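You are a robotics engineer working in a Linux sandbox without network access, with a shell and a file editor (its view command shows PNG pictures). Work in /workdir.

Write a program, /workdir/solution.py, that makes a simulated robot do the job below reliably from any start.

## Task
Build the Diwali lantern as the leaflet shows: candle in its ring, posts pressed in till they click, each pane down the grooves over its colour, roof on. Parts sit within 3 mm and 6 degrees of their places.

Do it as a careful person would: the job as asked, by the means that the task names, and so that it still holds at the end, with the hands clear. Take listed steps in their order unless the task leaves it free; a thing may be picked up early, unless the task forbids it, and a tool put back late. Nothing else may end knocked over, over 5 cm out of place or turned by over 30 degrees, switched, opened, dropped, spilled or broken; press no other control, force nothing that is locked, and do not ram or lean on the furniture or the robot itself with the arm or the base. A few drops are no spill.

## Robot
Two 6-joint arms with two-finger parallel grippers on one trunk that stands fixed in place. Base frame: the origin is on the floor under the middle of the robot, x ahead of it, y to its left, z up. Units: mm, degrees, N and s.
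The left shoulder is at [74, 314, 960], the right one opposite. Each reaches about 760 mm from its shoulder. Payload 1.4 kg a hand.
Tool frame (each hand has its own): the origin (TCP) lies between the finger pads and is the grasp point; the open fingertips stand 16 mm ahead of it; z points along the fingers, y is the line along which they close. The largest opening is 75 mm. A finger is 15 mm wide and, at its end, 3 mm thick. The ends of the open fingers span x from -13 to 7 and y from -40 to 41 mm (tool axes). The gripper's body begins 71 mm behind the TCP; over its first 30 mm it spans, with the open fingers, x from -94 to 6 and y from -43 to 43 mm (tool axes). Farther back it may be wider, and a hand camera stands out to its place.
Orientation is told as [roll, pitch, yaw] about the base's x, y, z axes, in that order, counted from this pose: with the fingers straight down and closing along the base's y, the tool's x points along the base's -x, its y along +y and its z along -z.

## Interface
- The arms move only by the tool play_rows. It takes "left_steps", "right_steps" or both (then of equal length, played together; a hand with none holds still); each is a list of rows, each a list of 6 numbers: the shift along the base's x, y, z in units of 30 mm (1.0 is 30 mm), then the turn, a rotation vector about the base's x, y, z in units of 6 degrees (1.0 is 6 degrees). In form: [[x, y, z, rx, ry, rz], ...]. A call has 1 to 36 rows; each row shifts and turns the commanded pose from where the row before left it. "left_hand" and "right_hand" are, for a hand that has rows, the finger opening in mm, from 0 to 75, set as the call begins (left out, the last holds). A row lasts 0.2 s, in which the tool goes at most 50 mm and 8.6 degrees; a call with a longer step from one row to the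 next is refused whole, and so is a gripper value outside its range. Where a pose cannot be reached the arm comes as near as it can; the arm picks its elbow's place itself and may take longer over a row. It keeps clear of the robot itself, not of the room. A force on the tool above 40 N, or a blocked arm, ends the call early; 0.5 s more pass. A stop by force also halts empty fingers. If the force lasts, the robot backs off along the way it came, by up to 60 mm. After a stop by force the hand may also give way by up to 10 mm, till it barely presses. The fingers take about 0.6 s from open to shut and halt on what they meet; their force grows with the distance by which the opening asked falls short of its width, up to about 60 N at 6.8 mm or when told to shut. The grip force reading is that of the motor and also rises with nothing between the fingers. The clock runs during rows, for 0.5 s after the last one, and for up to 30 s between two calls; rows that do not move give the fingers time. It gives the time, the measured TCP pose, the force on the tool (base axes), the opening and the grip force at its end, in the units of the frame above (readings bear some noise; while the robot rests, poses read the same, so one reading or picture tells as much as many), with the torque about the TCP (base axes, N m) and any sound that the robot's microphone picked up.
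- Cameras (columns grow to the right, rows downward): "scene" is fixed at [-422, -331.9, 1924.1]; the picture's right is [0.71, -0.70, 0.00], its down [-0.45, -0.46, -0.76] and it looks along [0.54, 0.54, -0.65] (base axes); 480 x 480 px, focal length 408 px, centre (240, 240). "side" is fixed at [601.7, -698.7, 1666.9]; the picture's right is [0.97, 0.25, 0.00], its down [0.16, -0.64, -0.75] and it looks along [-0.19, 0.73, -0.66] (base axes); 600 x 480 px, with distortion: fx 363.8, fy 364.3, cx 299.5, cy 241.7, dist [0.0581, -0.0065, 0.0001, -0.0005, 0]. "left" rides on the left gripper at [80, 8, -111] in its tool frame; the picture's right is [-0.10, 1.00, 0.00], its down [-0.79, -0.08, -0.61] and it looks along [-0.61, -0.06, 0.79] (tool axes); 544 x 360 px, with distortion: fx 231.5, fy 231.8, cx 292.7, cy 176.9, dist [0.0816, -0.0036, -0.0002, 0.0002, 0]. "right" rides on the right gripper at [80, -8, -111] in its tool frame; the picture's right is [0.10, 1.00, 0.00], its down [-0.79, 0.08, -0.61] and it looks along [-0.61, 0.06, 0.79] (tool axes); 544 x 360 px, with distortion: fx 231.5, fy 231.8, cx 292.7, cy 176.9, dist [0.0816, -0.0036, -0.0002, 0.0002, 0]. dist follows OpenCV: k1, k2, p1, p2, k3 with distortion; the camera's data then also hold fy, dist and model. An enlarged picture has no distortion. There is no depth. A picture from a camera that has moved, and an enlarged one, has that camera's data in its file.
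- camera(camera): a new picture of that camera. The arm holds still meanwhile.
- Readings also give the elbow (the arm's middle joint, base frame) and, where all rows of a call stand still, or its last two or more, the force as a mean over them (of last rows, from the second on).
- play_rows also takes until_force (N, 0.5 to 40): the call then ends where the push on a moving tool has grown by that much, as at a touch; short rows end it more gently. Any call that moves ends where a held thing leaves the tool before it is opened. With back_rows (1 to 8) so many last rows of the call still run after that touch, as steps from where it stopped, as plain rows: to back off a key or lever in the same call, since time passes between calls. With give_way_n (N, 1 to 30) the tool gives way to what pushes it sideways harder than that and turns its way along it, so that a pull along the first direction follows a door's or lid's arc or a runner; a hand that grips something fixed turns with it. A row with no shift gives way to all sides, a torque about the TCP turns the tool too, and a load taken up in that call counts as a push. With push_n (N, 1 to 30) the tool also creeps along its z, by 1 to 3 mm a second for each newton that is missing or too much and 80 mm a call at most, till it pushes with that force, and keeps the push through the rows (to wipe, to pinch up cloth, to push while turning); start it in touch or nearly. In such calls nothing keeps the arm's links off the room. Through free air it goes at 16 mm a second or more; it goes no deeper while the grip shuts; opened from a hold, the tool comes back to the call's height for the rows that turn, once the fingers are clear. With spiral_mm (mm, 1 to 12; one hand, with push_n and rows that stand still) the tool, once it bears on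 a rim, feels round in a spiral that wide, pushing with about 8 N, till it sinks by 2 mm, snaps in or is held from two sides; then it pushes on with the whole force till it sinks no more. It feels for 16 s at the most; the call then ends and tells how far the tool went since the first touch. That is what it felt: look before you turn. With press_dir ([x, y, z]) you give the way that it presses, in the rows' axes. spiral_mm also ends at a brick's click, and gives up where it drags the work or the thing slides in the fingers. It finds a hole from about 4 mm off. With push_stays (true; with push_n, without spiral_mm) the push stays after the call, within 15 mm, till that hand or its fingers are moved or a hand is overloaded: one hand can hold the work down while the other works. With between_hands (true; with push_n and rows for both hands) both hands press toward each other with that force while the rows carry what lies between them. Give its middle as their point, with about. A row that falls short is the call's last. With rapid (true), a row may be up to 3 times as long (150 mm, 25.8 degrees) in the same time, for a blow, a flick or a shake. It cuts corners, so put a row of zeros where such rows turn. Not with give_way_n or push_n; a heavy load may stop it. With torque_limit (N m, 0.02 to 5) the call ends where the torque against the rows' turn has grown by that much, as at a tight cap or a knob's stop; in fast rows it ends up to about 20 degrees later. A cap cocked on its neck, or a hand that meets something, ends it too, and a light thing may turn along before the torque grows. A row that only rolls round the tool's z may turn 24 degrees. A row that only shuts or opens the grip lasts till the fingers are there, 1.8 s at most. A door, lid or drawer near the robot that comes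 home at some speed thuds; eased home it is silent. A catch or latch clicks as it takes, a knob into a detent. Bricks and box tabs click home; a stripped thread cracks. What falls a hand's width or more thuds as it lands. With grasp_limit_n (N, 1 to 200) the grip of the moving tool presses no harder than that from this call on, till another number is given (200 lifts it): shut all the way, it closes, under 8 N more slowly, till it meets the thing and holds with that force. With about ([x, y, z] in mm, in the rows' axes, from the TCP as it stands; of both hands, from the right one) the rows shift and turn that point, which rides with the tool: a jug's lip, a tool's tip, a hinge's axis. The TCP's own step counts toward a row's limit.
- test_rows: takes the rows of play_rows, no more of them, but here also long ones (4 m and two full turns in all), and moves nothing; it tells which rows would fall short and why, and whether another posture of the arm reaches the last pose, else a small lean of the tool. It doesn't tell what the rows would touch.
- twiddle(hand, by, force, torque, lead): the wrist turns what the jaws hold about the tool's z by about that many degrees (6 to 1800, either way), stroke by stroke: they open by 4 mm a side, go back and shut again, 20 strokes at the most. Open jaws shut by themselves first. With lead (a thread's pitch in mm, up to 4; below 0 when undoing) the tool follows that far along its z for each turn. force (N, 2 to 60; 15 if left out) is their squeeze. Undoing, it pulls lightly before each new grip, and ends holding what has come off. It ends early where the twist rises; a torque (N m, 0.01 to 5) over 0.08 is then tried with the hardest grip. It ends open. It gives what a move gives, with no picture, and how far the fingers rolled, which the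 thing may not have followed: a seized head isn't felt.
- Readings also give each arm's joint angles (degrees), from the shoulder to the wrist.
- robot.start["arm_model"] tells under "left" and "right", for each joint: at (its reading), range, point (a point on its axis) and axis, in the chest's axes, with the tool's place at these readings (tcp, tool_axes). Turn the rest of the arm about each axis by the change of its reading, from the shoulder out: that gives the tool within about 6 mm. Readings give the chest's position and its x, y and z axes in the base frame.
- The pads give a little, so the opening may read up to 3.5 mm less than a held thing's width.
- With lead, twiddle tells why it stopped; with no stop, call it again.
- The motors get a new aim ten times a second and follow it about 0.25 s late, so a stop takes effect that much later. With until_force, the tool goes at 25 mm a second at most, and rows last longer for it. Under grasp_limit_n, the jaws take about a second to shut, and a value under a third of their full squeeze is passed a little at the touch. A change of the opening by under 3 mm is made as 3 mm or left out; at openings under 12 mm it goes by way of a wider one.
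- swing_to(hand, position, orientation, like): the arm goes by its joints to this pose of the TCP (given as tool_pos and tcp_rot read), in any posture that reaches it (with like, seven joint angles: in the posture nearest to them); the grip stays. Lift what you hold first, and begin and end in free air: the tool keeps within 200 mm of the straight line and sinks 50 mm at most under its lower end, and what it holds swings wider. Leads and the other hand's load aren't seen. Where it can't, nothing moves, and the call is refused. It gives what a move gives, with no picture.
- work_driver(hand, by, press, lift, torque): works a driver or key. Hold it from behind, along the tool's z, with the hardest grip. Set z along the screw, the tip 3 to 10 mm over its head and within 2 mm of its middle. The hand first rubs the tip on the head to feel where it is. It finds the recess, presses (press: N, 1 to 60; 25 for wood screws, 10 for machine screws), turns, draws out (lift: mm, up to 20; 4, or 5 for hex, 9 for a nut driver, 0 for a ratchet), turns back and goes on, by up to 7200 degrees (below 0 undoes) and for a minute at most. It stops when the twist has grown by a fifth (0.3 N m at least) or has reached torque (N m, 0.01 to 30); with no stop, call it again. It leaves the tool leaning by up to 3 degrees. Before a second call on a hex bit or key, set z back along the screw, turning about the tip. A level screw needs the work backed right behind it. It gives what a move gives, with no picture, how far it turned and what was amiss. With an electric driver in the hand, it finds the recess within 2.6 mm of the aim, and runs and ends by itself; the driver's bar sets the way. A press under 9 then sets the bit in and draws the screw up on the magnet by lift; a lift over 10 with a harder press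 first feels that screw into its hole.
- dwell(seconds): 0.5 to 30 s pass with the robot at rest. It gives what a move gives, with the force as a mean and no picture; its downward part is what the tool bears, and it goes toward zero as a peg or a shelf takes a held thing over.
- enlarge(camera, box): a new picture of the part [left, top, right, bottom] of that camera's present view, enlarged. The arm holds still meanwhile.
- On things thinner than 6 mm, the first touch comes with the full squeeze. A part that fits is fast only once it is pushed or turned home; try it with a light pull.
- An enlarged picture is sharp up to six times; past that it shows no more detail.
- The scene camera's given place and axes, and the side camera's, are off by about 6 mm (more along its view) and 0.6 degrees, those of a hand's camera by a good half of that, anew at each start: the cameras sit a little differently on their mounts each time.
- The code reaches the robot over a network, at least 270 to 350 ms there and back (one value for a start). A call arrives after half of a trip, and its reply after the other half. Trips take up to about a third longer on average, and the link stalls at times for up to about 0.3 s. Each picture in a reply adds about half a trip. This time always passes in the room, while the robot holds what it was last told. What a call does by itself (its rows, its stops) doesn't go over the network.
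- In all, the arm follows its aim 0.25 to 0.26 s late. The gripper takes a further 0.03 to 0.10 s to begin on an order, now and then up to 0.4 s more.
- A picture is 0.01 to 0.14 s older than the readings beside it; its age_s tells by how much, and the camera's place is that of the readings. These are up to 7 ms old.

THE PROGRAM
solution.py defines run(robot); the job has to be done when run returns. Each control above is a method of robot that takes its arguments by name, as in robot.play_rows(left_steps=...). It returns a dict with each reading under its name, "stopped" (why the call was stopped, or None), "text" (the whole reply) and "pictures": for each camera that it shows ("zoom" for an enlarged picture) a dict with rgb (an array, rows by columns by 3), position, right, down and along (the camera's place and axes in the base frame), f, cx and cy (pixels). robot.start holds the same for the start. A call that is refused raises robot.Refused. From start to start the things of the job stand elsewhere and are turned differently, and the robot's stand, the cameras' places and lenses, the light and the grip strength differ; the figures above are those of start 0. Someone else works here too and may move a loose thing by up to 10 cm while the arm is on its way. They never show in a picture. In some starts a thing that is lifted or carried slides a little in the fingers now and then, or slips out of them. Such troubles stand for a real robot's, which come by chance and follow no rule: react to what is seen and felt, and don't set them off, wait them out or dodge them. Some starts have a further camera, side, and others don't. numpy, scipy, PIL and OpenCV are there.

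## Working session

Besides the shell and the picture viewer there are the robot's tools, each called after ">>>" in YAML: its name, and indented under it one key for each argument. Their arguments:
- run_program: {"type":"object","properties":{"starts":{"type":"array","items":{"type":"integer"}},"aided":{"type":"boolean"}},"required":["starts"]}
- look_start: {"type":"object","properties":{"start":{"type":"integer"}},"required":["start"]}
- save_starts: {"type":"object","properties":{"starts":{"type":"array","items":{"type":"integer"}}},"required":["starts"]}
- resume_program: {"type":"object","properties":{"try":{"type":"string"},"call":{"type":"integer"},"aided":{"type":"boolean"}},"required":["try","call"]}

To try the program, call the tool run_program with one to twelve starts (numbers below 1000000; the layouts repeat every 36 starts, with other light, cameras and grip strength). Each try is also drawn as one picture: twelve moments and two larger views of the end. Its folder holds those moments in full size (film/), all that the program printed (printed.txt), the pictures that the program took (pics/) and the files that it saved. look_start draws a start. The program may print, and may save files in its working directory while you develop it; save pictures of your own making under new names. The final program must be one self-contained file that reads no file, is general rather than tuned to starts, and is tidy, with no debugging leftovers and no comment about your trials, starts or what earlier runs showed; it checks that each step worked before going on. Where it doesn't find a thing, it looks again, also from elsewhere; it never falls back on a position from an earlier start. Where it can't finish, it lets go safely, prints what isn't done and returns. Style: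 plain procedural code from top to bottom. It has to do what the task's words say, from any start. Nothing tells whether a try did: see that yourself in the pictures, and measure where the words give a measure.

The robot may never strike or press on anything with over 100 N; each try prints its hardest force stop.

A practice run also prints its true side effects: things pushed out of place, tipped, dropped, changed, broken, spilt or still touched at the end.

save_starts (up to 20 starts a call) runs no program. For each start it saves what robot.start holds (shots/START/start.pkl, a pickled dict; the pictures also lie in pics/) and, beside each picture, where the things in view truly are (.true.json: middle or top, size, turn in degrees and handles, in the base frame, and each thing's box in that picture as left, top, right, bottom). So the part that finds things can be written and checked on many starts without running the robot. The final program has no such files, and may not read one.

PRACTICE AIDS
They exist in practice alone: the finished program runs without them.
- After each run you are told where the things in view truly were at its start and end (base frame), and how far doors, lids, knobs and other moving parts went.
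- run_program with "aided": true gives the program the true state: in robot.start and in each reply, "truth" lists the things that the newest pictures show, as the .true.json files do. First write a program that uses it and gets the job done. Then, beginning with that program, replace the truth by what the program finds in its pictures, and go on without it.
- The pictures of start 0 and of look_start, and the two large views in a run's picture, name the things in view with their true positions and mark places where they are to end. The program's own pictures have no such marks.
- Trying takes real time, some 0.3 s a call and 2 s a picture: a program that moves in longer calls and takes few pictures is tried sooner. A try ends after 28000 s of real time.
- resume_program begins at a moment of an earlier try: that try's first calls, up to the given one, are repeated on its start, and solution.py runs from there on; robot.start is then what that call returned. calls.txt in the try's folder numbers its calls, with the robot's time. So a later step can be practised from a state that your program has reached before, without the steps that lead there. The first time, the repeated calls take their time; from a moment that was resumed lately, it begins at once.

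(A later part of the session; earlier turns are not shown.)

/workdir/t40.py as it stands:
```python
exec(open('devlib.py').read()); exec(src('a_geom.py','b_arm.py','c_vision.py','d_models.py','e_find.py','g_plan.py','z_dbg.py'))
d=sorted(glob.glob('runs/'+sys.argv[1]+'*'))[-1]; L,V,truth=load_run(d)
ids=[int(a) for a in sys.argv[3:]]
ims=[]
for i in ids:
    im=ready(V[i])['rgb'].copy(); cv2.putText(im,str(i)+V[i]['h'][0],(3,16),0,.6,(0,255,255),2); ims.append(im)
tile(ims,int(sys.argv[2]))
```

>>> run_program:
  starts: [27,29,25,13,15,4]
  aided: true

```text
start 27: the program ran to its end; ended at 409 s after 230 calls; force stops 0; side effects: none; picture: runs/020_start27/film.png
truly, at the start (base frame, mm): lantern base middle [309.0, -75.0, 764.0], turned 17.0 degrees; battery candle middle [271.0, 189.0, 784.0], turned -1.0 degrees; pink lantern pane middle [248.0, -286.0, 807.0], turned -90.0 degrees; yellow lantern pane middle [346.0, -286.0, 807.0], turned -90.0 degrees; green lantern pane middle [396.0, -286.0, 807.0], turned -90.0 degrees; pink lantern pane middle [446.0, -286.0, 807.0], turned -90.0 degrees; yellow lantern pane middle [496.0, -286.0, 807.0], turned -90.0 degrees; green lantern pane middle [296.0, -286.0, 807.0], turned -90.0 degrees; lantern roof middle [251.0, -474.0, 789.0], turned 54.0 degrees; lantern post middle [301.0, 49.0, 818.0], turned -90.0 degrees; lantern post middle [371.0, 49.0, 818.0], turned -90.0 degrees; lantern post middle [441.0, 49.0, 818.0], turned -90.0 degrees; lantern post middle [301.0, 109.0, 818.0], turned -90.0 degrees; lantern post middle [371.0, 109.0, 818.0], turned -90.0 degrees; lantern post middle [441.0, 109.0, 818.0], turned -90.0 degrees; teacloth middle [395.0, 383.0, 768.0],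 its own corners [[362.0, 368.0, 745.0], [431.0, 312.0, 746.0], [475.0, 452.0, 746.0], [305.0, 435.0, 746.0]], 29% lying open
truly, at the end (base frame, mm): lantern base middle [326.0, -76.0, 764.0], turned 33.0 degrees; battery candle middle [327.0, -76.0, 798.0], turned 2.0 degrees; pink lantern pane middle [248.0, -286.0, 807.0], turned -90.0 degrees; yellow lantern pane middle [346.0, -286.0, 807.0], turned -90.0 degrees; green lantern pane middle [396.0, -286.0, 807.0], turned -90.0 degrees; pink lantern pane middle [446.0, -286.0, 807.0], turned -90.0 degrees; yellow lantern pane middle [496.0, -286.0, 807.0], turned -90.0 degrees; green lantern pane middle [296.0, -286.0, 807.0], turned -90.0 degrees; lantern roof middle [251.0, -474.0, 789.0], turned 54.0 degrees; lantern post middle [396.0, -72.0, 818.0], turned -87.0 degrees; lantern post middle [358.0, -14.0, 818.0], turned -87.0 degrees; lantern post middle [288.0, -17.0, 818.0], turned -87.0 degrees; lantern post middle [365.0, -135.0, 818.0], turned -88.0 degrees; lantern post middle [295.0, -139.0, 818.0], turned -148.0 degrees; lantern post middle [257.0, -80.0, 818.0], turned -147.0 degrees; teacloth middle [395.0, 383.0, 768.0], its own corners [[362.0, 368.0, 745.0], [431.0, 312.0, 746.0], [475.0, 452.0, 746.0], [305.0, 435.0, 746.0]], 29% lying open
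['green', 'pink', 'yellow', 'green', 'pink', 'yellow']
TROUBLE the pane is not where it was

start 29: the program ran to its end; ended at 119 s after 64 calls; force stops 0; side effects: kandil candle is still touched; picture: runs/020_start29/film.png
truly, at the start (base frame, mm): lantern base middle [284.0, 68.0, 764.0], turned -56.0 degrees; battery candle middle [267.0, 341.0, 784.0], turned 176.0 degrees; pink lantern pane middle [246.0, -136.0, 807.0], turned -90.0 degrees; yellow lantern pane middle [346.0, -136.0, 807.0], turned -90.0 degrees; green lantern pane middle [396.0, -136.0, 807.0], turned -90.0 degrees; pink lantern pane middle [446.0, -136.0, 807.0], turned -90.0 degrees; yellow lantern pane middle [496.0, -136.0, 807.0], turned -90.0 degrees; green lantern pane middle [296.0, -136.0, 807.0], turned -90.0 degrees; lantern roof middle [309.0, -330.0, 790.0], turned -138.0 degrees; lantern post middle [301.0, 199.0, 818.0], turned -90.0 degrees; lantern post middle [371.0, 199.0, 818.0], turned -90.0 degrees; lantern post middle [441.0, 199.0, 818.0], turned -90.0 degrees; lantern post middle [301.0, 259.0, 818.0], turned -90.0 degrees; lantern post middle [371.0, 259.0, 818.0], turned -90.0 degrees; lantern post middle [441.0, 259.0, 818.0], turned -90.0 degrees; teacloth middle [395.0, 533.0, 768.0], its own corners [[362.0, 518.0, 745.0], [431.0, 462.0, 746.0], [475.0, 602.0, 746.0], [305.0, 585.0, 746.0]], 29% lying open
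truly, at the end (base frame, mm): lantern base middle [302.0, 55.0, 764.0], turned -68.0 degrees; battery candle middle [267.0, 341.0, 927.0], turned 176.0 degrees; pink lantern pane middle [246.0, -136.0, 807.0], turned -90.0 degrees; yellow lantern pane middle [346.0, -136.0, 807.0], turned -90.0 degrees; green lantern pane middle [396.0, -136.0, 807.0], turned -90.0 degrees; pink lantern pane middle [446.0, -136.0, 807.0], turned -90.0 degrees; yellow lantern pane middle [496.0, -136.0, 807.0], turned -90.0 degrees; green lantern pane middle [296.0, -136.0, 807.0], turned -90.0 degrees; lantern roof middle [309.0, -330.0, 790.0], turned -137.0 degrees; lantern post middle [301.0, 199.0, 818.0], turned -90.0 degrees; lantern post middle [371.0, 199.0, 818.0], turned -90.0 degrees; lantern post middle [441.0, 199.0, 818.0], turned -90.0 degrees; lantern post middle [301.0, 259.0, 818.0], turned -90.0 degrees; lantern post middle [371.0, 259.0, 818.0], turned -90.0 degrees; lantern post middle [441.0, 259.0, 818.0], turned -90.0 degrees; teacloth middle [395.0, 533.0, 768.0], its own corners [[362.0, 518.0, 745.0], [431.0, 462.0, 746.0], [475.0, 602.0, 746.0], [305.0, 585.0, 746.0]], 29% lying open
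['green', 'pink', 'yellow', 'green', 'pink', 'yellow']
TROUBLE the candle is not seen in the fingers

start 25: the program ran to its end; ended at 573 s after 317 calls; force stops 0; side effects: kandil pane yellow is still touched; picture: runs/020_start25/film.png
truly, at the start (base frame, mm): lantern base middle [526.0, 128.0, 764.0], turned 165.0 degrees; battery candle middle [426.0, 408.0, 784.0], turned 4.0 degrees; pink lantern pane middle [396.0, -86.0, 807.0], turned -90.0 degrees; yellow lantern pane middle [496.0, -86.0, 807.0], turned -90.0 degrees; green lantern pane middle [546.0, -86.0, 807.0], turned -90.0 degrees; pink lantern pane middle [596.0, -86.0, 807.0], turned -90.0 degrees; yellow lantern pane middle [646.0, -86.0, 807.0], turned -90.0 degrees; green lantern pane middle [446.0, -86.0, 807.0], turned -90.0 degrees; lantern roof middle [469.0, -260.0, 790.0], turned -153.0 degrees; lantern post middle [451.0, 249.0, 818.0], turned -90.0 degrees; lantern post middle [521.0, 249.0, 818.0], turned -90.0 degrees; lantern post middle [591.0, 249.0, 818.0], turned -90.0 degrees; lantern post middle [451.0, 309.0, 818.0], turned -90.0 degrees; lantern post middle [521.0, 309.0, 818.0], turned -90.0 degrees; lantern post middle [591.0, 309.0, 818.0], turned -90.0 degrees; teacloth middle [545.0, 583.0, 768.0], its own corners [[512.0, 568.0, 745.0], [581.0, 512.0, 746.0], [625.0, 652.0, 746.0], [455.0, 635.0, 746.0]], 29% lying open
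truly, at the end (base frame, mm): lantern base middle [480.0, 82.0, 764.0], turned 164.0 degrees; battery candle middle [481.0, 82.0, 798.0], turned -42.0 degrees; pink lantern pane middle [436.0, 41.0, 821.0], turned -46.0 degrees; yellow lantern pane middle [483.0, 9.0, 910.0], turned 14.0 degrees; green lantern pane middle [546.0, -86.0, 807.0], turned -90.0 degrees; pink lantern pane middle [596.0, -86.0, 807.0], turned -90.0 degrees; yellow lantern pane middle [646.0, -86.0, 807.0], turned -90.0 degrees; green lantern pane middle [421.0, 99.0, 821.0], turned -105.0 degrees; lantern roof middle [469.0, -260.0, 790.0], turned -153.0 degrees; lantern post middle [548.0, 100.0, 818.0], turned -75.0 degrees; lantern post middle [499.0, 150.0, 818.0], turned -75.0 degrees; lantern post middle [431.0, 133.0, 818.0], turned -76.0 degrees; lantern post middle [529.0, 32.0, 818.0], turned -136.0 degrees; lantern post middle [461.0, 15.0, 818.0], turned -136.0 degrees; lantern post middle [412.0, 65.0, 818.0], turned -136.0 degrees; cream parts board middle [521.0, 79.0, 759.0], turned -90.0 degrees
['green', 'pink', 'yellow', 'green', 'pink', 'yellow']
TROUBLE the pane would not line up

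start 13: the program ran to its end; ended at 149 s after 89 calls; force stops 0; side effects: kandil candle is still touched; picture: runs/020_start13/film.png
truly, at the start (base frame, mm): lantern base middle [469.0, -84.0, 764.0], turned -50.0 degrees; battery candle middle [485.0, 244.0, 784.0], turned -42.0 degrees; pink lantern pane middle [396.0, -286.0, 807.0], turned -90.0 degrees; yellow lantern pane middle [496.0, -286.0, 807.0], turned -90.0 degrees; green lantern pane middle [546.0, -286.0, 807.0], turned -90.0 degrees; pink lantern pane middle [596.0, -286.0, 807.0], turned -90.0 degrees; yellow lantern pane middle [646.0, -286.0, 807.0], turned -90.0 degrees; green lantern pane middle [446.0, -286.0, 807.0], turned -90.0 degrees; lantern roof middle [576.0, -467.0, 790.0], turned -95.0 degrees; lantern post middle [451.0, 49.0, 818.0], turned -90.0 degrees; lantern post middle [521.0, 49.0, 818.0], turned -90.0 degrees; lantern post middle [591.0, 49.0, 818.0], turned -90.0 degrees; lantern post middle [451.0, 109.0, 818.0], turned -90.0 degrees; lantern post middle [521.0, 109.0, 818.0], turned -90.0 degrees; lantern post middle [591.0, 109.0, 818.0], turned -90.0 degrees; teacloth middle [545.0, 383.0, 768.0], its own corners [[512.0, 368.0, 745.0], [581.0, 312.0, 746.0], [625.0, 452.0, 746.0], [455.0, 435.0, 746.0]], 29% lying open
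truly, at the end (base frame, mm): lantern base middle [469.0, -73.0, 764.0], turned -36.0 degrees; battery candle middle [469.0, -73.0, 815.0], turned -77.0 degrees; pink lantern pane middle [396.0, -286.0, 807.0], turned -90.0 degrees; yellow lantern pane middle [496.0, -286.0, 807.0], turned -90.0 degrees; green lantern pane middle [546.0, -286.0, 807.0], turned -90.0 degrees; pink lantern pane middle [596.0, -286.0, 807.0], turned -90.0 degrees; yellow lantern pane middle [646.0, -286.0, 807.0], turned -90.0 degrees; green lantern pane middle [446.0, -286.0, 807.0], turned -90.0 degrees; lantern roof middle [576.0, -467.0, 790.0], turned -95.0 degrees; lantern post middle [451.0, 49.0, 818.0], turned -90.0 degrees; lantern post middle [521.0, 49.0, 818.0], turned -90.0 degrees; lantern post middle [591.0, 49.0, 818.0], turned -90.0 degrees; lantern post middle [451.0, 109.0, 818.0], turned -90.0 degrees; lantern post middle [521.0, 109.0, 818.0], turned -90.0 degrees; lantern post middle [591.0, 109.0, 818.0], turned -90.0 degrees; cream parts board middle [521.0, -121.0, 759.0], turned -90.0 degrees
['green', 'pink', 'yellow', 'green', 'pink', 'yellow']
TROUBLE the candle is not seen in the fingers

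start 15: the program ran to its end; ended at 144 s after 78 calls; force stops 0; side effects: kandil candle is still touched; picture: runs/020_start15/film.png
truly, at the start (base frame, mm): lantern base middle [488.0, -95.0, 764.0], turned 131.0 degrees; battery candle middle [489.0, 218.0, 784.0], turned 178.0 degrees; pink lantern pane middle [396.0, -286.0, 807.0], turned -90.0 degrees; yellow lantern pane middle [496.0, -286.0, 807.0], turned -90.0 degrees; green lantern pane middle [546.0, -286.0, 807.0], turned -90.0 degrees; pink lantern pane middle [596.0, -286.0, 807.0], turned -90.0 degrees; yellow lantern pane middle [646.0, -286.0, 807.0], turned -90.0 degrees; green lantern pane middle [446.0, -286.0, 807.0], turned -90.0 degrees; lantern roof middle [485.0, -492.0, 790.0], turned 73.0 degrees; lantern post middle [451.0, 49.0, 818.0], turned -90.0 degrees; lantern post middle [521.0, 49.0, 818.0], turned -90.0 degrees; lantern post middle [591.0, 49.0, 818.0], turned -90.0 degrees; lantern post middle [451.0, 109.0, 818.0], turned -90.0 degrees; lantern post middle [521.0, 109.0, 818.0], turned -90.0 degrees; lantern post middle [591.0, 109.0, 818.0], turned -90.0 degrees; teacloth middle [545.0, 383.0, 768.0], its own corners [[512.0, 368.0, 745.0], [581.0, 312.0, 746.0], [625.0, 452.0, 746.0], [455.0, 435.0, 746.0]], 29% lying open
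truly, at the end (base frame, mm): lantern base middle [467.0, -74.0, 764.0], turned 144.0 degrees; battery candle middle [466.0, -74.0, 813.0], turned 158.0 degrees; pink lantern pane middle [396.0, -286.0, 807.0], turned -90.0 degrees; yellow lantern pane middle [496.0, -286.0, 807.0], turned -90.0 degrees; green lantern pane middle [546.0, -286.0, 807.0], turned -90.0 degrees; pink lantern pane middle [596.0, -286.0, 807.0], turned -90.0 degrees; yellow lantern pane middle [646.0, -286.0, 807.0], turned -90.0 degrees; green lantern pane middle [446.0, -286.0, 807.0], turned -90.0 degrees; lantern roof middle [485.0, -492.0, 790.0], turned 73.0 degrees; lantern post middle [451.0, 49.0, 818.0], turned -90.0 degrees; lantern post middle [521.0, 49.0, 818.0], turned -90.0 degrees; lantern post middle [591.0, 49.0, 818.0], turned -90.0 degrees; lantern post middle [451.0, 109.0, 818.0], turned -90.0 degrees; lantern post middle [521.0, 109.0, 818.0], turned -90.0 degrees; lantern post middle [591.0, 109.0, 818.0], turned -90.0 degrees; cream parts board middle [521.0, -121.0, 759.0], turned -90.0 degrees
['green', 'pink', 'yellow', 'green', 'pink', 'yellow']
TROUBLE the candle is not seen in the fingers

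start 4: the program ran to its end; ended at 674 s after 372 calls; force stops 0; side effects: kandil pane pink is still touched; picture: runs/020_start4/film.png
truly, at the start (base frame, mm): lantern base middle [491.0, 10.0, 764.0], turned 180.0 degrees; battery candle middle [387.0, 391.0, 784.0], turned -118.0 degrees; pink lantern pane middle [346.0, -136.0, 807.0], turned -90.0 degrees; yellow lantern pane middle [446.0, -136.0, 807.0], turned -90.0 degrees; green lantern pane middle [496.0, -136.0, 807.0], turned -90.0 degrees; pink lantern pane middle [546.0, -136.0, 807.0], turned -90.0 degrees; yellow lantern pane middle [596.0, -136.0, 807.0], turned -90.0 degrees; green lantern pane middle [396.0, -136.0, 807.0], turned -90.0 degrees; lantern roof middle [455.0, -289.0, 790.0], turned -79.0 degrees; lantern post middle [401.0, 199.0, 818.0], turned -90.0 degrees; lantern post middle [471.0, 199.0, 818.0], turned -90.0 degrees; lantern post middle [541.0, 199.0, 818.0], turned -90.0 degrees; lantern post middle [401.0, 259.0, 818.0], turned -90.0 degrees; lantern post middle [471.0, 259.0, 818.0], turned -90.0 degrees; lantern post middle [541.0, 259.0, 818.0], turned -90.0 degrees; teacloth middle [495.0, 533.0, 768.0], its own corners [[462.0, 518.0, 745.0], [531.0, 462.0, 746.0], [575.0, 602.0, 746.0], [405.0, 585.0, 746.0]], 29% lying open
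truly, at the end (base frame, mm): lantern base middle [404.0, 5.0, 764.0], turned 170.0 degrees; battery candle middle [405.0, 4.0, 798.0], turned -174.0 degrees; pink lantern pane middle [365.0, -42.0, 821.0], turned -40.0 degrees; yellow lantern pane middle [425.0, -52.0, 821.0], turned 20.0 degrees; green lantern pane middle [464.0, -6.0, 821.0], turned -100.0 degrees; pink lantern pane middle [446.0, 42.0, 970.0], turned -40.0 degrees; yellow lantern pane middle [596.0, -136.0, 807.0], turned -90.0 degrees; green lantern pane middle [345.0, 16.0, 821.0], turned -100.0 degrees; lantern roof middle [455.0, -289.0, 790.0], turned -79.0 degrees; lantern post middle [470.0, 29.0, 818.0], turned -70.0 degrees; lantern post middle [417.0, 74.0, 818.0], turned -70.0 degrees; lantern post middle [351.0, 50.0, 818.0], turned -71.0 degrees; lantern post middle [458.0, -40.0, 818.0], turned -70.0 degrees; lantern post middle [392.0, -64.0, 818.0], turned -131.0 degrees; lantern post middle [339.0, -19.0, 818.0], turned -130.0 degrees; cream parts board middle [471.0, 29.0, 759.0], turned -90.0 degrees
['green', 'pink', 'yellow', 'green', 'pink', 'yellow']
TROUBLE a move was cut short: out of reach
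```

```bash
cd /workdir && for s in 29 13 15; do echo == $s; python show.py 020_start$s standing,held,fused,entry,plan,gauge,calib | cut -c1-150; done; echo == 27; python show.py 020_start27 standing,entry,plan,gauge,calib,seated | cut -c1-150
```

```text
== 29
30 calib [ -2.5  -0.1   0.1  -1.3   2.4  -0.5  -1.1   0.2   0.7   2.6  -2.2  -0.7   4.5 -20.6  -6.8  -1.4] [72 rms 0.57]
30 gauge P(-2.7 1.9 -1.3 y-1.9 l0.0)
44 plan base (np.float64(24.917842145092678), 'left', 5, 15)
46 standing base 20 P(283.4 60.6 765.7 y-57.9 l0.0) P(281.8 60.0 766.2 y-58.1 l0.1) 0.91
53 standing base 21 P(298.8 43.9 767.5 y-71.0 l0.0) P(297.6 47.3 767.0 y-69.7 l0.2) 0.93
57 plan candle 14.93 -5 15 30
59 standing candle 23 P(275.3 334.0 751.7 y-1.9 l0.0) P(273.2 337.6 751.4 y-2.0 l0.5) 0.78
64 held candle 24 P(273.9 337.5 895.1 y-2.1 l0.5) P(273.6 337.3 894.6 y-1.7 l1.2) 0.51
64 held candle 24 P(273.9 337.5 895.1 y-2.1 l0.5) P(273.6 337.3 894.6 y-1.7 l1.2) 0.51
== 13
30 calib [ 0.1  0.8 -0.5  0.3  2.9  0.2  0.9 -0.6  1.1 -2.6 -1.2  0.9 14.9  9.6 -0.2  0.9] [72 rms 0.54]
30 gauge P(6.0 0.5 -3.3 y0.6 l0.0)
44 plan base (np.float64(24.651320678576404), 'right', 5, 60)
46 standing base 20 P(475.9 -78.3 763.7 y-49.4 l0.0) P(475.0 -78.6 765.3 y-49.4 l0.2) 0.88
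53 standing base 21 P(472.9 -66.3 766.9 y-31.6 l0.0) P(475.4 -66.3 766.2 y-35.2 l0.2) 0.86
57 plan candle 14.93 25 0 0
59 standing candle 23 P(488.3 249.8 749.7 y0.6 l0.0) P(489.2 254.2 748.4 y0.9 l0.5) 0.65
64 held candle 24 P(485.6 252.8 889.9 y0.6 l0.8) P(484.9 252.8 890.1 y0.2 l1.2) 0.66
69 held candle 25 P(473.4 -64.1 782.6 y-35.3 l0.4) P(472.7 -63.8 782.8 y-35.3 l1.9) 0.57
69 fused candle [-4.3 -0.9 19.9 -0.1  2.  -0.2] [0.2 0.1 0.1 0.3 0.3 0.9]
72 held candle 27 P(475.8 -64.1 778.3 y-35.1 l0.4) P(475.8 -64.1 778.3 y-35.3 l0.2) 0.56
72 fused candle [-1.8  0.7 15.4  0.2  0.3 -0.3] [0.2 0.1 0.1 0.3 0.3 0.9]
75 held candle 29 P(475.4 -65.0 778.4 y-35.1 l0.4) P(475.4 -65.0 778.4 y-35.2 l0.4) 0.57
75 fused candle [-1.4 -0.6 15.8 -0.2  0.5 -0. ] [0.2 0.1 0.1 0.2 0.3 0.9]
78 held candle 31 P(476.5 -65.9 781.4 y-35.0 l0.3) P(476.5 -66.0 781.3 y-35.1 l0.3) 0.57
78 fused candle [ 0.  -0.8 18.4 -0.1 -0.1  0.1] [0.2 0.2 0.1 0.3 0.3 0.9]
79 entry candle 6.55 [ 0.4 -1.1  5.5 -0.1 -0.2  0.1]
83 held candle 33 P(478.3 -65.2 781.2 y-35.0 l0.2) P(478.3 -65.2 781.2 y-35.1 l0.2) 0.56
83 fused candle [ 1.   1.1 18.1  0.  -0.   0. ] [0.2 0.2 0.1 0.3 0.3 0.9]
86 held candle 35 P(475.6 -65.5 781.9 y-35.3 l0.1) P(475.6 -65.5 781.9 y-35.4 l0.1) 0.56
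86 fused candle [-1.  -0.6 19.1  0.   0.1 -0.3] [0.2 0.2 0.1 0.3 0.3 0.9]
89 held candle 37 P(476.8 -65.8 780.9 y-35.1 l0.1) P(476.8 -65.8 780.8 y-35.1 l0.1) 0.54
89 held candle 37 P(476.8 -65.8 780.9 y-35.1 l0.1) P(476.8 -65.8 780.8 y-35.1 l0.1) 0.54
== 15
30 calib [  0.5   0.7  -1.2  -1.5  -1.9   4.9   0.4  -0.8   0.5  -2.4  -1.8  -2.2  12.7 -11.1   7.2  -4.9] [72 rms 0.69]
30 gauge P(10.6 -0.8 0.8 y-0.3 l0.0)
44 plan base (np.float64(24.719893953539177), 'right', 5, 240)
46 standing base 20 P(498.2 -98.0 767.8 y130.7 l0.0) P(498.4 -97.6 768.8 y130.8 l0.1) 0.87
53 standing base 21 P(472.9 -75.2 770.6 y148.2 l0.0) P(476.3 -74.8 769.8 y144.4 l0.1) 0.84
57 plan candle 14.94 25 345 180
59 standing candle 23 P(500.6 215.0 753.8 y-0.3 l0.0) P(502.8 216.6 751.6 y-0.8 l0.2) 0.73
64 held candle 24 P(501.1 216.8 894.4 y-0.8 l0.7) P(501.6 216.3 894.1 y-1.0 l0.8) 0.62
69 held candle 25 P(475.1 -72.9 788.7 y-20.9 l0.6) P(474.8 -72.6 788.8 y-21.0 l0.8) 0.56
69 fused candle [-4.5  3.2 21.2  0.4  0.6 -0.5] [0.2 0.2 0.1 0.3 0.3 0.9]
72 held candle 27 P(475.8 -76.4 785.5 y-20.5 l0.4) P(475.7 -76.3 785.5 y-20.6 l0.3) 0.56
72 fused candle [-2.2 -0.3 17.6 -0.   0.3 -0.1] [0.2 0.2 0.1 0.3 0.3 0.9]
75 held candle 29 P(478.6 -78.0 788.7 y-20.4 l0.2) P(478.7 -78.0 788.7 y-20.5 l0.2) 0.56
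75 fused candle [ 1.  -0.9 21.  -0.  -0.3  0. ] [0.2 0.2 0.1 0.3 0.3 0.9]
78 held candle 31 P(477.4 -76.6 783.9 y-20.6 l0.3) P(477.3 -76.5 783.9 y-20.7 l0.3) 0.54
78 held candle 31 P(477.4 -76.6 783.9 y-20.6 l0.3) P(477.3 -76.5 783.9 y-20.7 l0.3) 0.54
== 27
30 calib [ 1.1 -0.6  1.6  2.4  0.8 -0.2  0.9  0.1 -0.1  0.4  0.5 -0.7 -1.  19.  -4.5  1.7] [72 rms 0.56]
30 gauge P(-5.0 -0.8 0.2 y1.3 l0.0)
44 plan base (np.float64(24.707408864550157), 'left', 5, 300)
46 standing base 20 P(305.6 -68.8 767.2 y18.3 l0.0) P(304.8 -68.9 769.1 y18.3 l0.2) 0.94
53 standing base 21 P(324.9 -68.8 769.9 y37.5 l0.0) P(322.5 -69.8 770.2 y34.2 l0.2) 0.94
57 plan candle 14.11 -5 30 0
59 standing candle 23 P(261.6 194.3 753.2 y1.3 l0.0) P(254.7 196.0 751.9 y1.6 l0.3) 0.86
61 standing candle 24 P(254.7 196.0 751.9 y1.6 l0.3) P(254.5 195.2 751.5 y1.8 l0.3) 0.84
78 entry candle 2.37 [ 0.3 -0.4  1.4 -0.3  0.1 -0.4]
83 seated candle 32 P(318.0 -67.5 769.1 y4.1 l0.4) P(318.0 -67.4 768.9 y34.4 l0.5) 0.59 0.87 [-0.  -0.1  0.2 -0.5  0.1 -0.2]
83 plan post 14.71 25 300 300
85 standing post 33 P(293.4 115.0 767.2 y31.3 l0.0) P(291.5 117.5 766.7 y31.1 l0.3) 0.77
99 entry post 0.44 [-0.4  0.8  2.4 -0.1  0.1 -0.5]
102 play left t186 [ 357.2 -124.7  857.6] F [-1.6  0.4 19.7] w 19.2 None ['heard: snap']
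107 seated post 39 P(360.9 -127.6 768.6 y33.7 l0.6) P(321.8 -69.6 768.2 y34.2 l0.2) 0.71 0.85 [-0.3  0.1  0.6  0.3 -0.4 -0.5]
107 plan post 14.78 20 300 300
109 standing post 40 P(294.8 55.0 767.2 y31.3 l0.0) P(293.9 56.2 767.5 y31.1 l0.4) 0.77
120 entry post 0.94 [ 1.  -0.4  2.9  0.2  0.7  0.5]
123 play left t225 [390.  -62.2 858.6] F [-1.1 -0.8 20.1] w 19.2 None ['heard: snap']
128 seated post 44 P(390.8 -62.7 768.0 y34.5 l0.6) P(321.1 -68.2 767.7 y34.4 l0.2) 0.64 0.80 [ 0.1  0.1  0.4  0.3 -0.2  0.1]
128 plan post 14.76 20 300 240
130 standing post 45 P(363.4 116.5 767.2 y31.3 l0.0) P(361.0 118.9 766.7 y31.1 l0.2) 0.80
147 entry post 1.21 [-0.   0.3  3.2 -0.2  0.  -0.5]
150 play left t272 [ 290.  -128.7  858.5] F [-1.3  0.6 21.4] w 19.2 None ['heard: snap']
155 seated post 53 P(288.4 -131.0 769.2 y-25.9 l0.8) P(318.9 -68.1 769.3 y34.2 l0.5) 0.71 0.72 [-0.1  0.1  0.1  0.4  0.2 -0.1]
155 plan post 14.80 20 300 300
157 standing post 54 P(364.8 56.5 767.2 y31.3 l0.0) P(364.1 58.1 767.7 y31.3 l0.4) 0.81
171 entry post 0.89 [-0.1  0.4  2.9 -0.1  0.1 -0.2]
173 play left t311 [349.2  -3.4 857.8] F [-1.3  0.  14.1] w 19.2 None ['heard: snap']
178 seated post 60 P(353.3 -4.8 768.7 y33.7 l0.3) P(323.0 -67.8 768.4 y34.3 l0.2) 0.74 0.74 [-0.1 -0.   0.1  0.1 -0.1 -0.6]
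178 plan post 14.77 20 300 240
180 standing post 61 P(433.4 118.1 767.2 y31.3 l0.0) P(431.2 119.9 766.9 y31.1 l0.3) 0.81
197 entry post -0.04 [-0.   0.2  2.   0.1  0.2  0. ]
199 play left t354 [251.  -69.9 859.3] F [-1.3  1.6 15. ] w 19.2 None ['heard: snap']
204 seated post 69 P(249.2 -72.9 769.3 y-25.8 l0.7) P(319.0 -68.1 768.6 y34.1 l0.6) 0.59 0.69 [-0.1  0.2  0.2  0.2  0.1  0.1]
204 plan post 14.71 20 300 300
206 standing post 70 P(434.7 58.1 767.2 y31.3 l0.0) P(434.1 59.5 768.0 y31.2 l0.4) 0.82
220 entry post 1.19 [-0.5 -0.7  3.2  0.2  0.1 -0.3]
222 play left t394 [279.4  -9.  858.8] F [-1.7  1.7 15. ] w 19.2 None ['heard: snap']
227 seated post 76 P(282.2 -9.7 768.8 y34.3 l0.5) P(321.7 -67.6 768.4 y34.3 l0.3) 0.62 0.73 [-0.   0.1  0.1  0.2 -0.1  0. ]
228 plan pane 6.66 0 0 180
230 standing pane 77 P(249.3 -281.1 753.2 y1.3 l0.0) P(247.8 -283.2 752.5 y1.4 l0.5) 0.38
```

```bash
cd /workdir && echo == 25; python show.py 020_start25 entry,plan,gauge,calib,lowered | cut -c1-150; python show.py 020_start25 measure,fused 290 320 | cut -c1-190;  echo == 4; python show.py 020_start4 entry,plan,gauge,calib,lowered | cut -c1-250
```

```text
== 25
30 calib [ -0.5  -0.9   1.1  -0.9   0.1   2.6  -1.6   0.3   0.9   2.    1.    1.9 -12.6  -5.7  -6.7  -2.9] [72 rms 0.56]
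30 gauge P(-1.7 3.2 -0.6 y-0.7 l0.0)
44 plan base (np.float64(23.701586136133216), 'left', 5, 240)
57 plan candle 14.96 20 15 165
73 entry candle 3.24 [ 0.4 -1.2  2.2 -0.   0.   0.2]
78 plan post 13.51 30 0 180
94 entry post 0.57 [-0.1 -0.7  2.6  0.4 -0.1 -0.2]
98 play left t191 [520.4  33.1 854.1] F [-1.4  0.7 25. ] w 19.4 None ['heard: snap']
103 plan post 14.77 25 300 180
122 entry post -0.12 [-0.6  0.1  1.9 -0.1 -0.   0.2]
126 play left t244 [540.4  98.9 854. ] F [-1.5  0.8 25.3] w 19.4 None ['heard: snap']
131 plan post 14.71 20 0 180
153 entry post 1.40 [-0.2 -0.2  3.4  0.1 -0.  -0.1]
155 play left t293 [456.7  15.2 862.9] F [-0.7 -0.8 12.9] w 19.4 None ['heard: snap']
160 plan post 14.76 20 300 180
182 entry post 0.97 [-0.3 -0.1  3.   0.1 -0.1  0.1]
185 play left t345 [492.6 150.5 857.8] F [-0.7  0.  20.4] w 19.4 None ['heard: snap']
190 plan post 14.71 25 0 180
206 entry post 1.50 [-0.8 -0.1  3.5  0.1 -0.   0.1]
208 play left t386 [408.2  65.1 858.7] F [-1.6 -0.5 15.3] w 19.4 None ['heard: snap']
213 plan post 14.75 25 300 180
232 entry post 1.95 [-0.2  0.1  4.  -0.1 -0.1  0. ]
234 play left t431 [426.9 133.2 859.8] F [-2.6  0.3 14.4] w 19.4 None ['heard: snap']
240 plan pane 14.67 25 0 180
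256 entry pane -1.02 [-0.1  0.7 98.  -0.   0.3  0.1]
257 lowered pane -0.48 [-2.3  0.4 32.5  0.1  0.1  0.2]
262 plan pane 8.73 55 0 180
278 entry pane -0.60 [ 0.5 -0.1 98.4  0.3  0.1 -0.1]
279 lowered pane 4.47 [-1.2 -0.6 37.5  0.4 -0.1  0.1]
284 plan pane -23.75 35 0 180
296 measure pane 100 P(489.1 11.2 874.0 y102.5 l2.9) P(484.1 83.9 768.4 y163.8 l0.8) 0.26 0.56 [-10.8  11.1 106.   -2.1  -0.3  -1.3] [0.5 0.2 0.5 0.2 0.4 0.6]
296 measure pane 101 P(490.0 15.2 875.4 y102.2 l2.7) P(480.4 79.7 766.1 y163.5 l0.5) 0.26 0.56 [ -5.    6.5 108.8  -3.1  -0.6  -1.2] [10.  10.1 10.  10.  10.  10. ]
296 fused pane [-10.8  11.1 106.   -2.1  -0.3  -1.3] [0.5 0.2 0.5 0.2 0.4 0.6]
299 measure pane 102 P(482.2 10.2 869.9 y103.7 l2.4) P(483.6 84.1 768.2 y163.8 l0.8) 0.23 0.59 [-10.6  17.5 102.2  -1.4   1.2  -0. ] [0.5 0.2 0.5 0.2 0.4 0.6]
299 measure pane 103 P(483.5 13.7 872.0 y103.4 l2.4) P(480.3 79.3 766.1 y163.4 l0.6) 0.23 0.59 [ -4.6  13.  105.4  -2.5   0.9   0. ] [10.  10.1 10.  10.  10.  10. ]
299 fused pane [-10.6  17.5 102.2  -1.4   1.2  -0. ] [0.5 0.2 0.5 0.2 0.4 0.6]
302 measure pane 104 P(472.2 7.8 861.4 y103.1 l1.2) P(484.1 85.3 769.0 y163.7 l1.0) 0.31 0.62 [-11.4  28.4  93.3   1.5   1.4  -0.5] [0.5 0.2 0.5 0.2 0.4 0.6]
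302 measure pane 105 P(471.3 4.2 860.9 y103.3 l1.0) P(480.0 79.2 766.1 y163.5 l0.6) 0.31 0.59 [-10.9  26.8  94.1   0.1   0.3  -0.2] [10.  10.1 10.  10.  10.  10. ]
302 fused pane [-11.4  28.4  93.3   1.5   1.4  -0.5] [0.5 0.2 0.5 0.2 0.4 0.6]
305 measure pane 106 P(495.9 25.6 874.9 y104.7 l4.5) P(483.2 83.0 768.7 y163.8 l0.5) 0.39 0.60 [  1.9   0.5 106.3  -3.9  -1.3   0.8] [0.5 0.2 0.5 0.2 0.4 0.7]
305 measure pane 107 P(495.7 22.1 874.6 y104.8 l4.4) P(480.6 79.3 766.5 y163.4 l0.6) 0.39 0.58 [  0.7  -0.7 107.7  -4.7  -1.7   1.3] [10.  10.1 10.  10.  10.  10. ]
305 fused pane [  1.9   0.5 106.3  -3.9  -1.3   0.8] [0.5 0.2 0.5 0.2 0.4 0.7]
308 measure pane 108 P(486.0 23.0 880.1 y103.2 l4.0) P(483.5 84.1 767.7 y163.7 l0.8) 0.34 0.60 [  1.2  10.6 112.8  -2.5  -2.1  -0.6] [0.5 0.2 0.5 0.2 0.4 0.7]
308 measure pane 109 P(486.2 19.7 881.0 y103.6 l3.6) P(480.5 79.8 766.4 y163.5 l0.6) 0.34 0.58 [  0.1   9.3 114.2  -3.4  -2.5   0. ] [10.  10.1 10.  10.  10.  10. ]
308 fused pane [  1.2  10.6 112.8  -2.5  -2.1  -0.6] [0.5 0.2 0.5 0.2 0.4 0.7]
311 measure pane 110 P(488.4 21.2 880.3 y103.9 l4.0) P(483.4 83.6 767.5 y163.8 l0.6) 0.34 0.59 [ -0.9   8.8 113.   -3.2  -1.2   0. ] [0.5 0.2 0.5 0.2 0.4 0.7]
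311 measure pane 111 P(488.6 17.6 881.1 y104.2 l3.7) P(480.6 79.3 766.2 y163.5 l0.6) 0.34 0.57 [ -2.1   7.3 114.3  -4.   -1.5   0.6] [10.  10.1 10.  10.  10.  10. ]
311 fused pane [ -0.9   8.8 113.1  -3.2  -1.2   0. ] [0.5 0.2 0.5 0.2 0.4 0.7]
314 measure pane 112 P(488.3 21.0 880.0 y103.9 l3.9) P(483.1 83.1 767.1 y163.8 l0.4) 0.37 0.58 [ -0.8   8.9 113.   -3.2  -1.3  -0. ] [0.5 0.2 0.5 0.2 0.4 0.7]
314 measure pane 113 P(488.7 17.8 880.9 y104.2 l3.7) P(480.4 79.3 766.2 y163.5 l0.6) 0.37 0.57 [ -2.    7.2 114.2  -4.   -1.7   0.6] [10.  10.1 10.  10.  10.  10. ]
314 fused pane [ -0.8   8.9 113.1  -3.2  -1.3  -0. ] [0.5 0.2 0.5 0.2 0.4 0.7]
317 measure pane 114 P(484.0 10.1 857.0 y103.0 l1.5) P(482.4 83.8 768.3 y163.8 l0.6) 0.32 0.59 [-11.   15.1  89.   -0.4   1.3  -0.8] [0.5 0.2 0.5 0.2 0.4 0.6]
317 measure pane 115 P(483.8 6.8 857.4 y103.4 l1.4) P(480.4 79.4 766.3 y163.5 l0.6) 0.32 0.59 [-11.4  14.4  90.5  -1.2   0.7  -0.1] [10.  10.1 10.  10.  10.  10. ]
317 fused pane [-11.   15.1  89.   -0.4   1.3  -0.8] [0.5 0.2 0.5 0.2 0.4 0.6]
== 4
30 calib [ -3.3  -0.4  -0.1  -4.1   1.6   4.2  -1.5   0.8  -0.7   3.4  -1.6  -1.8   4.  -33.3   1.1  -6.5] [72 rms 0.80]
30 gauge P(4.2 6.9 -0.4 y-2.8 l0.0)
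44 plan base (np.float64(21.95188785625588), 'left', 15, 150)
57 plan candle 14.99 20 15 150
79 entry candle 7.91 [ 1.2 -0.5  6.9 -0.3 -0.4  0.1]
84 entry candle 7.17 [ 0.3 -0.9  6.2 -0.2 -0.   0.1]
92 entry candle 6.95 [ 0.3 -1.   6.  -0.1 -0.5  0.2]
97 entry candle 1.83 [ 0.5 -0.5  0.8  0.1 -0.2  0.1]
102 plan post 14.71 30 300 180
124 entry post 1.45 [-0.5 -0.   3.5  0.  -0.2 -0.2]
127 play left t228 [456.2 -53.8 860. ] F [-3.9  3.1 20.2] w 19.2 None ['heard: snap']
132 plan post 14.78 25 300 180
145 entry post 0.89 [ 1.2 -0.3  2.9  0.2  0.8  0.4]
148 play left t269 [474.7  15.  861. ] F [-4.3  1.  20.1] w 19.2 None ['heard: snap']
153 plan post 14.75 25 300 120
169 entry post 0.52 [ 0.7 -0.9  2.5  0.   0.1 -0.5]
172 play left t316 [391.6 -71.5 861.7] F [-3.3  3.1 19.4] w 19.2 None ['heard: snap']
177 plan post 14.79 20 300 180
193 entry post 0.85 [-0.4 -0.2  2.9  0.1  0.1 -0. ]
195 play left t357 [422.5  62.8 862. ] F [-0.7 -0.4 13.5] w 19.2 None ['heard: snap']
200 plan post 14.74 25 300 120
216 entry post 1.19 [0.4 0.6 3.2 0.  0.1 0.1]
219 play left t402 [340.  -24.2 862.1] F [-0.2  1.7 20.4] w 19.2 None ['heard: snap']
224 plan post 14.71 25 300 180
243 entry post -0.02 [ 0.1  0.6  2.  -0.2 -0.2 -0.1]
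246 play left t451 [354.5  44.7 859.6] F [-1.8 -0.2 20.9] w 19.2 None ['heard: snap']
252 plan pane 14.69 20 0 180
268 entry pane 0.96 [ -0.1   0.1 100.   -0.   -0.2   0.1]
269 lowered pane 0.93 [-0.   0.2 33.9 -0.  -0.2  0.1]
274 plan pane 14.40 20 0 180
290 entry pane 1.68 [  0.7   1.2 100.7   0.    0.3   0.1]
291 lowered pane 0.61 [-0.1  0.4 33.6  0.1  0.1 -0. ]
296 plan pane 12.96 35 0 180
321 entry pane 0.07 [ 0.   0.3 99.1 -0.2  0.   0.1]
322 lowered pane 6.03 [ 0.  -0.3 39.   0.  -0.6  0. ]
326 plan pane 13.81 25 0 0
342 entry pane -1.46 [-0.3 -0.3 97.5 -0.1  0.1 -0.1]
343 lowered pane -0.09 [-1.  -0.  32.9 -0.  -0.  -0.1]
347 plan pane 14.81 25 0 0
372 play right t674 [ 451.7   29.8 1021.2] F [-1.3 -1.2 -0.3] w 56.2 None ["right hand out of reach, approached as far as the arm can: row 1 (row 1: the arm can't take that pose from this posture; short by 5.0 mm and 1.0 degrees)"]
```

```bash
cd /workdir && for s in 25 29 4; do echo == $s; python show.py 020_start$s play,standing 45 54 | cut -c1-150; done; python show.py 020_start4 play,land,fused,plan 355 380 | cut -c1-250; python t40.py 020_start27 3 77 24 25 ; cp v/a.png v/b.png; python t40.py 020_start25 2 20 21;  python - <<'E'
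import cv2,numpy as np
a=cv2.imread('/workdir/v/a.png'); b=cv2.imread('/workdir/v/b.png'); W=np.zeros((a.shape[0]+b.shape[0],max(a.shape[1],b.shape[1]),3),np.uint8); W[:a.shape[0],:a.shape[1]]=a; W[a.shape[0]:,:b.shape[1]]=b; cv2.imwrite('/workdir/v/a.png',W)
E
```

```text
== 25
45 play left t78 [526.  124.2 817.3] F [-2.8  1.6  0.9] w 63.8 None []
46 standing base 20 P(525.7 124.9 766.4 y164.3 l0.0) P(526.1 126.4 768.1 y164.4 l0.3) 0.90
47 play left t82 [525.1 125.8 785.8] F [-0.2  0.   1. ] w 63.8 None []
48 play left t84 [525.1 125.9 785.7] F [-1.2 -0.4  2.4] w 46.7 None []
49 play left t88 [471.7  73.7 787.3] F [ 6.2  4.5 -0.3] w 46.7 None []
50 play left t90 [474.6  76.2 787.1] F [-3.3  2.5 -2.6] w 46.7 None []
51 play left t92 [477.4  75.  787.7] F [ 1.1 -0.1 -0.4] w 63.8 None []
52 play left t94 [475.2  75.8 808.9] F [ 0.1  0.8 -1.5] w 63.8 None []
53 standing base 21 P(474.8 76.4 770.2 y165.5 l0.0) P(478.4 79.5 769.1 y163.2 l0.4) 0.87
54 play left t99 [ 288.5  430.  1001.2] F [0.7 1.  1.3] w 63.8 None []
== 29
45 play left t78 [281.9  61.5 813.9] F [0.7 0.2 0.7] w 64.0 None []
46 standing base 20 P(283.4 60.6 765.7 y-57.9 l0.0) P(281.8 60.0 766.2 y-58.1 l0.1) 0.91
47 play left t81 [281.2  59.4 783.2] F [ 1.1 -1.3 -0.3] w 64.0 None []
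48 play left t83 [282.4  60.7 783.1] F [-0.3 -0.5  3. ] w 45.2 None []
49 play left t87 [301.3  41.1 784. ] F [-3.4  3.6  3.2] w 45.2 None []
50 play left t88 [299.7  43.3 784.3] F [ 2.8 -1.5  1.9] w 45.2 None []
51 play left t90 [296.6  41.  785. ] F [ 1.  -1.7  3.1] w 64.2 None []
52 play left t92 [296.2  41.2 808.8] F [ 0.4 -0.3 -0.7] w 64.2 None []
53 standing base 21 P(298.8 43.9 767.5 y-71.0 l0.0) P(297.6 47.3 767.0 y-69.7 l0.2) 0.93
54 play left t97 [292.4 429.5 999.2] F [ 2.9 -0.3  1.9] w 64.2 None []
== 4
45 play left t80 [490.9  -8.9 817.4] F [ 1.5 -0.9  0.8] w 64.0 None []
46 standing base 20 P(495.1 -7.4 766.6 y177.2 l0.0) P(492.9 -9.3 770.0 y177.3 l0.3) 0.87
47 play left t84 [490.   -7.2 786.9] F [-0.4 -0.4  0.2] w 64.0 None []
48 play left t86 [490.5  -6.2 787. ] F [-0.5 -0.1  1.7] w 46.8 None []
49 play left t91 [399.8  -5.2 785.2] F [ 2.9  0.1 -3. ] w 46.8 None []
50 play left t92 [401.7  -6.4 785.4] F [ 0.2 -0.6 -1.5] w 46.8 None []
51 play left t94 [401.1  -6.6 785.5] F [ 0.2 -0.1 -0.6] w 63.7 None []
52 play left t96 [400.2  -7.5 809.4] F [-0.1 -0.4 -0.6] w 63.7 None []
53 standing base 21 P(403.5 -8.4 768.5 y166.2 l0.0) P(406.1 -11.1 767.5 y166.8 l0.2) 0.87
54 play left t102 [ 289.1  428.6 1001. ] F [-0.8 -0.6 -0.2] w 63.7 None []
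355 play left t650 [ 324.8  175.2 1061.6] F [ 2.2 -0.5  0.4] w 74.9 None []
356 play right t653 [ 449.2   35.1 1006.1] F [-3.4 -2.8 -1.5] w 56.2 None []
357 play right t656 [450.6  33.6 992.8] F [3.1 1.7 1.5] w 56.2 None []
357 land right 8 True [ 1.4 -0.4  0.1 -0.1  0.3 -0.5] [-0.2  1.2 -2.4  1.4 -0.   0.4] [-0.3 -0.6  0.7 -0.6  0.3 -0.2] [1 0 0 0 1 1] [ 41.3  48.3 -57.   70.7   5.8  -4.2] [ 0.  -2.8  7.3 -4.5  0.   0. ]
359 fused pane [ -1.2  -5.8 119.6  -0.1   0.5  -0.6] [0.3 0.2 0.5 0.2 0.3 0.4]
360 play right t659 [447.8  38.9 992.8] F [2.8 1.9 0.8] w 56.2 None []
360 land right 8 True [ 1.2  0.5 -1.5 -0.2  0.2  0.1] [-0.1  1.3 -2.1  1.1  0.1 -0.2] [-0.2 -1.1  1.2 -1.1  0.3 -0.5] [1 0 0 0 1 1] [ 41.8  48.5 -57.7  70.9   5.9  -3.7] [ 0.  -3.1  7.9 -4.8  0.   0. ]
362 fused pane [  1.    0.2 119.4   0.2   0.2   0.1] [0.3 0.2 0.5 0.2 0.3 0.4]
363 play right t663 [448.2  39.2 996.6] F [ 0.7  0.2 -0.3] w 56.2 None []
363 land right 8 True [ 1.5  0.9  2.2  0.3 -0.5 -0. ] [ 0.   0.2 -0.7  0.  -0.1  0. ] [-0.1 -1.6  1.7 -1.6  0.2 -0.4] [1 0 0 0 1 1] [ 41.8  48.8 -58.3  71.3   5.8  -3.8] [ 0.  -3.4  8.4 -5.1  0.   0. ]
365 fused pane [  2.9  -0.7 123.5  -0.1  -0.5  -0.1] [0.3 0.2 0.5 0.3 0.3 0.4]
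366 play right t667 [447.   38.7 996. ] F [-0.8 -0.8 -1.9] w 56.2 None []
366 land right 8 True [ 0.5  0.3  1.9  0.2 -0.1 -0.1] [-0.   0.3 -1.   0.5  0.   0.1] [-0.1 -1.4  1.3 -1.1  0.3 -0.4] [1 0 0 0 1 1] [ 41.8  48.7 -58.   71.2   5.8  -3.8] [ 0.  -3.2  8.2 -4.9  0.   0. ]
368 fused pane [  1.3   0.4 123.3   0.1  -0.3   0. ] [0.3 0.2 0.5 0.3 0.3 0.4]
369 play right t671 [446.9  39.1 996.1] F [3.3 2.3 1. ] w 56.2 None []
369 land right 8 True [ 0.3  0.9  2.4  0.2 -0.2  0.1] [ 0.1  0.3 -1.1  0.5  0.  -0. ] [-0.1 -1.4  1.1 -0.9  0.3 -0.4] [1 0 0 0 1 1] [ 41.8  48.8 -58.1  71.3   5.7  -3.7] [ 0.  -3.3  8.2 -5.   0.   0. ]
371 fused pane [  1.2   0.6 122.9  -0.1  -0.2   0.2] [0.3 0.2 0.5 0.3 0.3 0.4]
372 play right t674 [ 451.7   29.8 1021.2] F [-1.3 -1.2 -0.3] w 56.2 None ["right hand out of reach, approached as far as the arm can: row 1 (row 1: the arm can't take that pose from this posture; short by 5.0 mm and 1.0 degrees)"]
372 land right 8 True [ 5.1 -8.5 26.9  0.4 -2.3  0.2] [ -0.8   3.8 -13.8   8.   -0.7  -1.4] [-0.1 -1.2  0.9 -0.6  0.3 -0.4] [1 0 0 0 1 1] [ 41.8  48.8 -58.2  71.3   5.7  -3.6] [ 0.  -3.3  8.4 -5.   0.   0. ]
```

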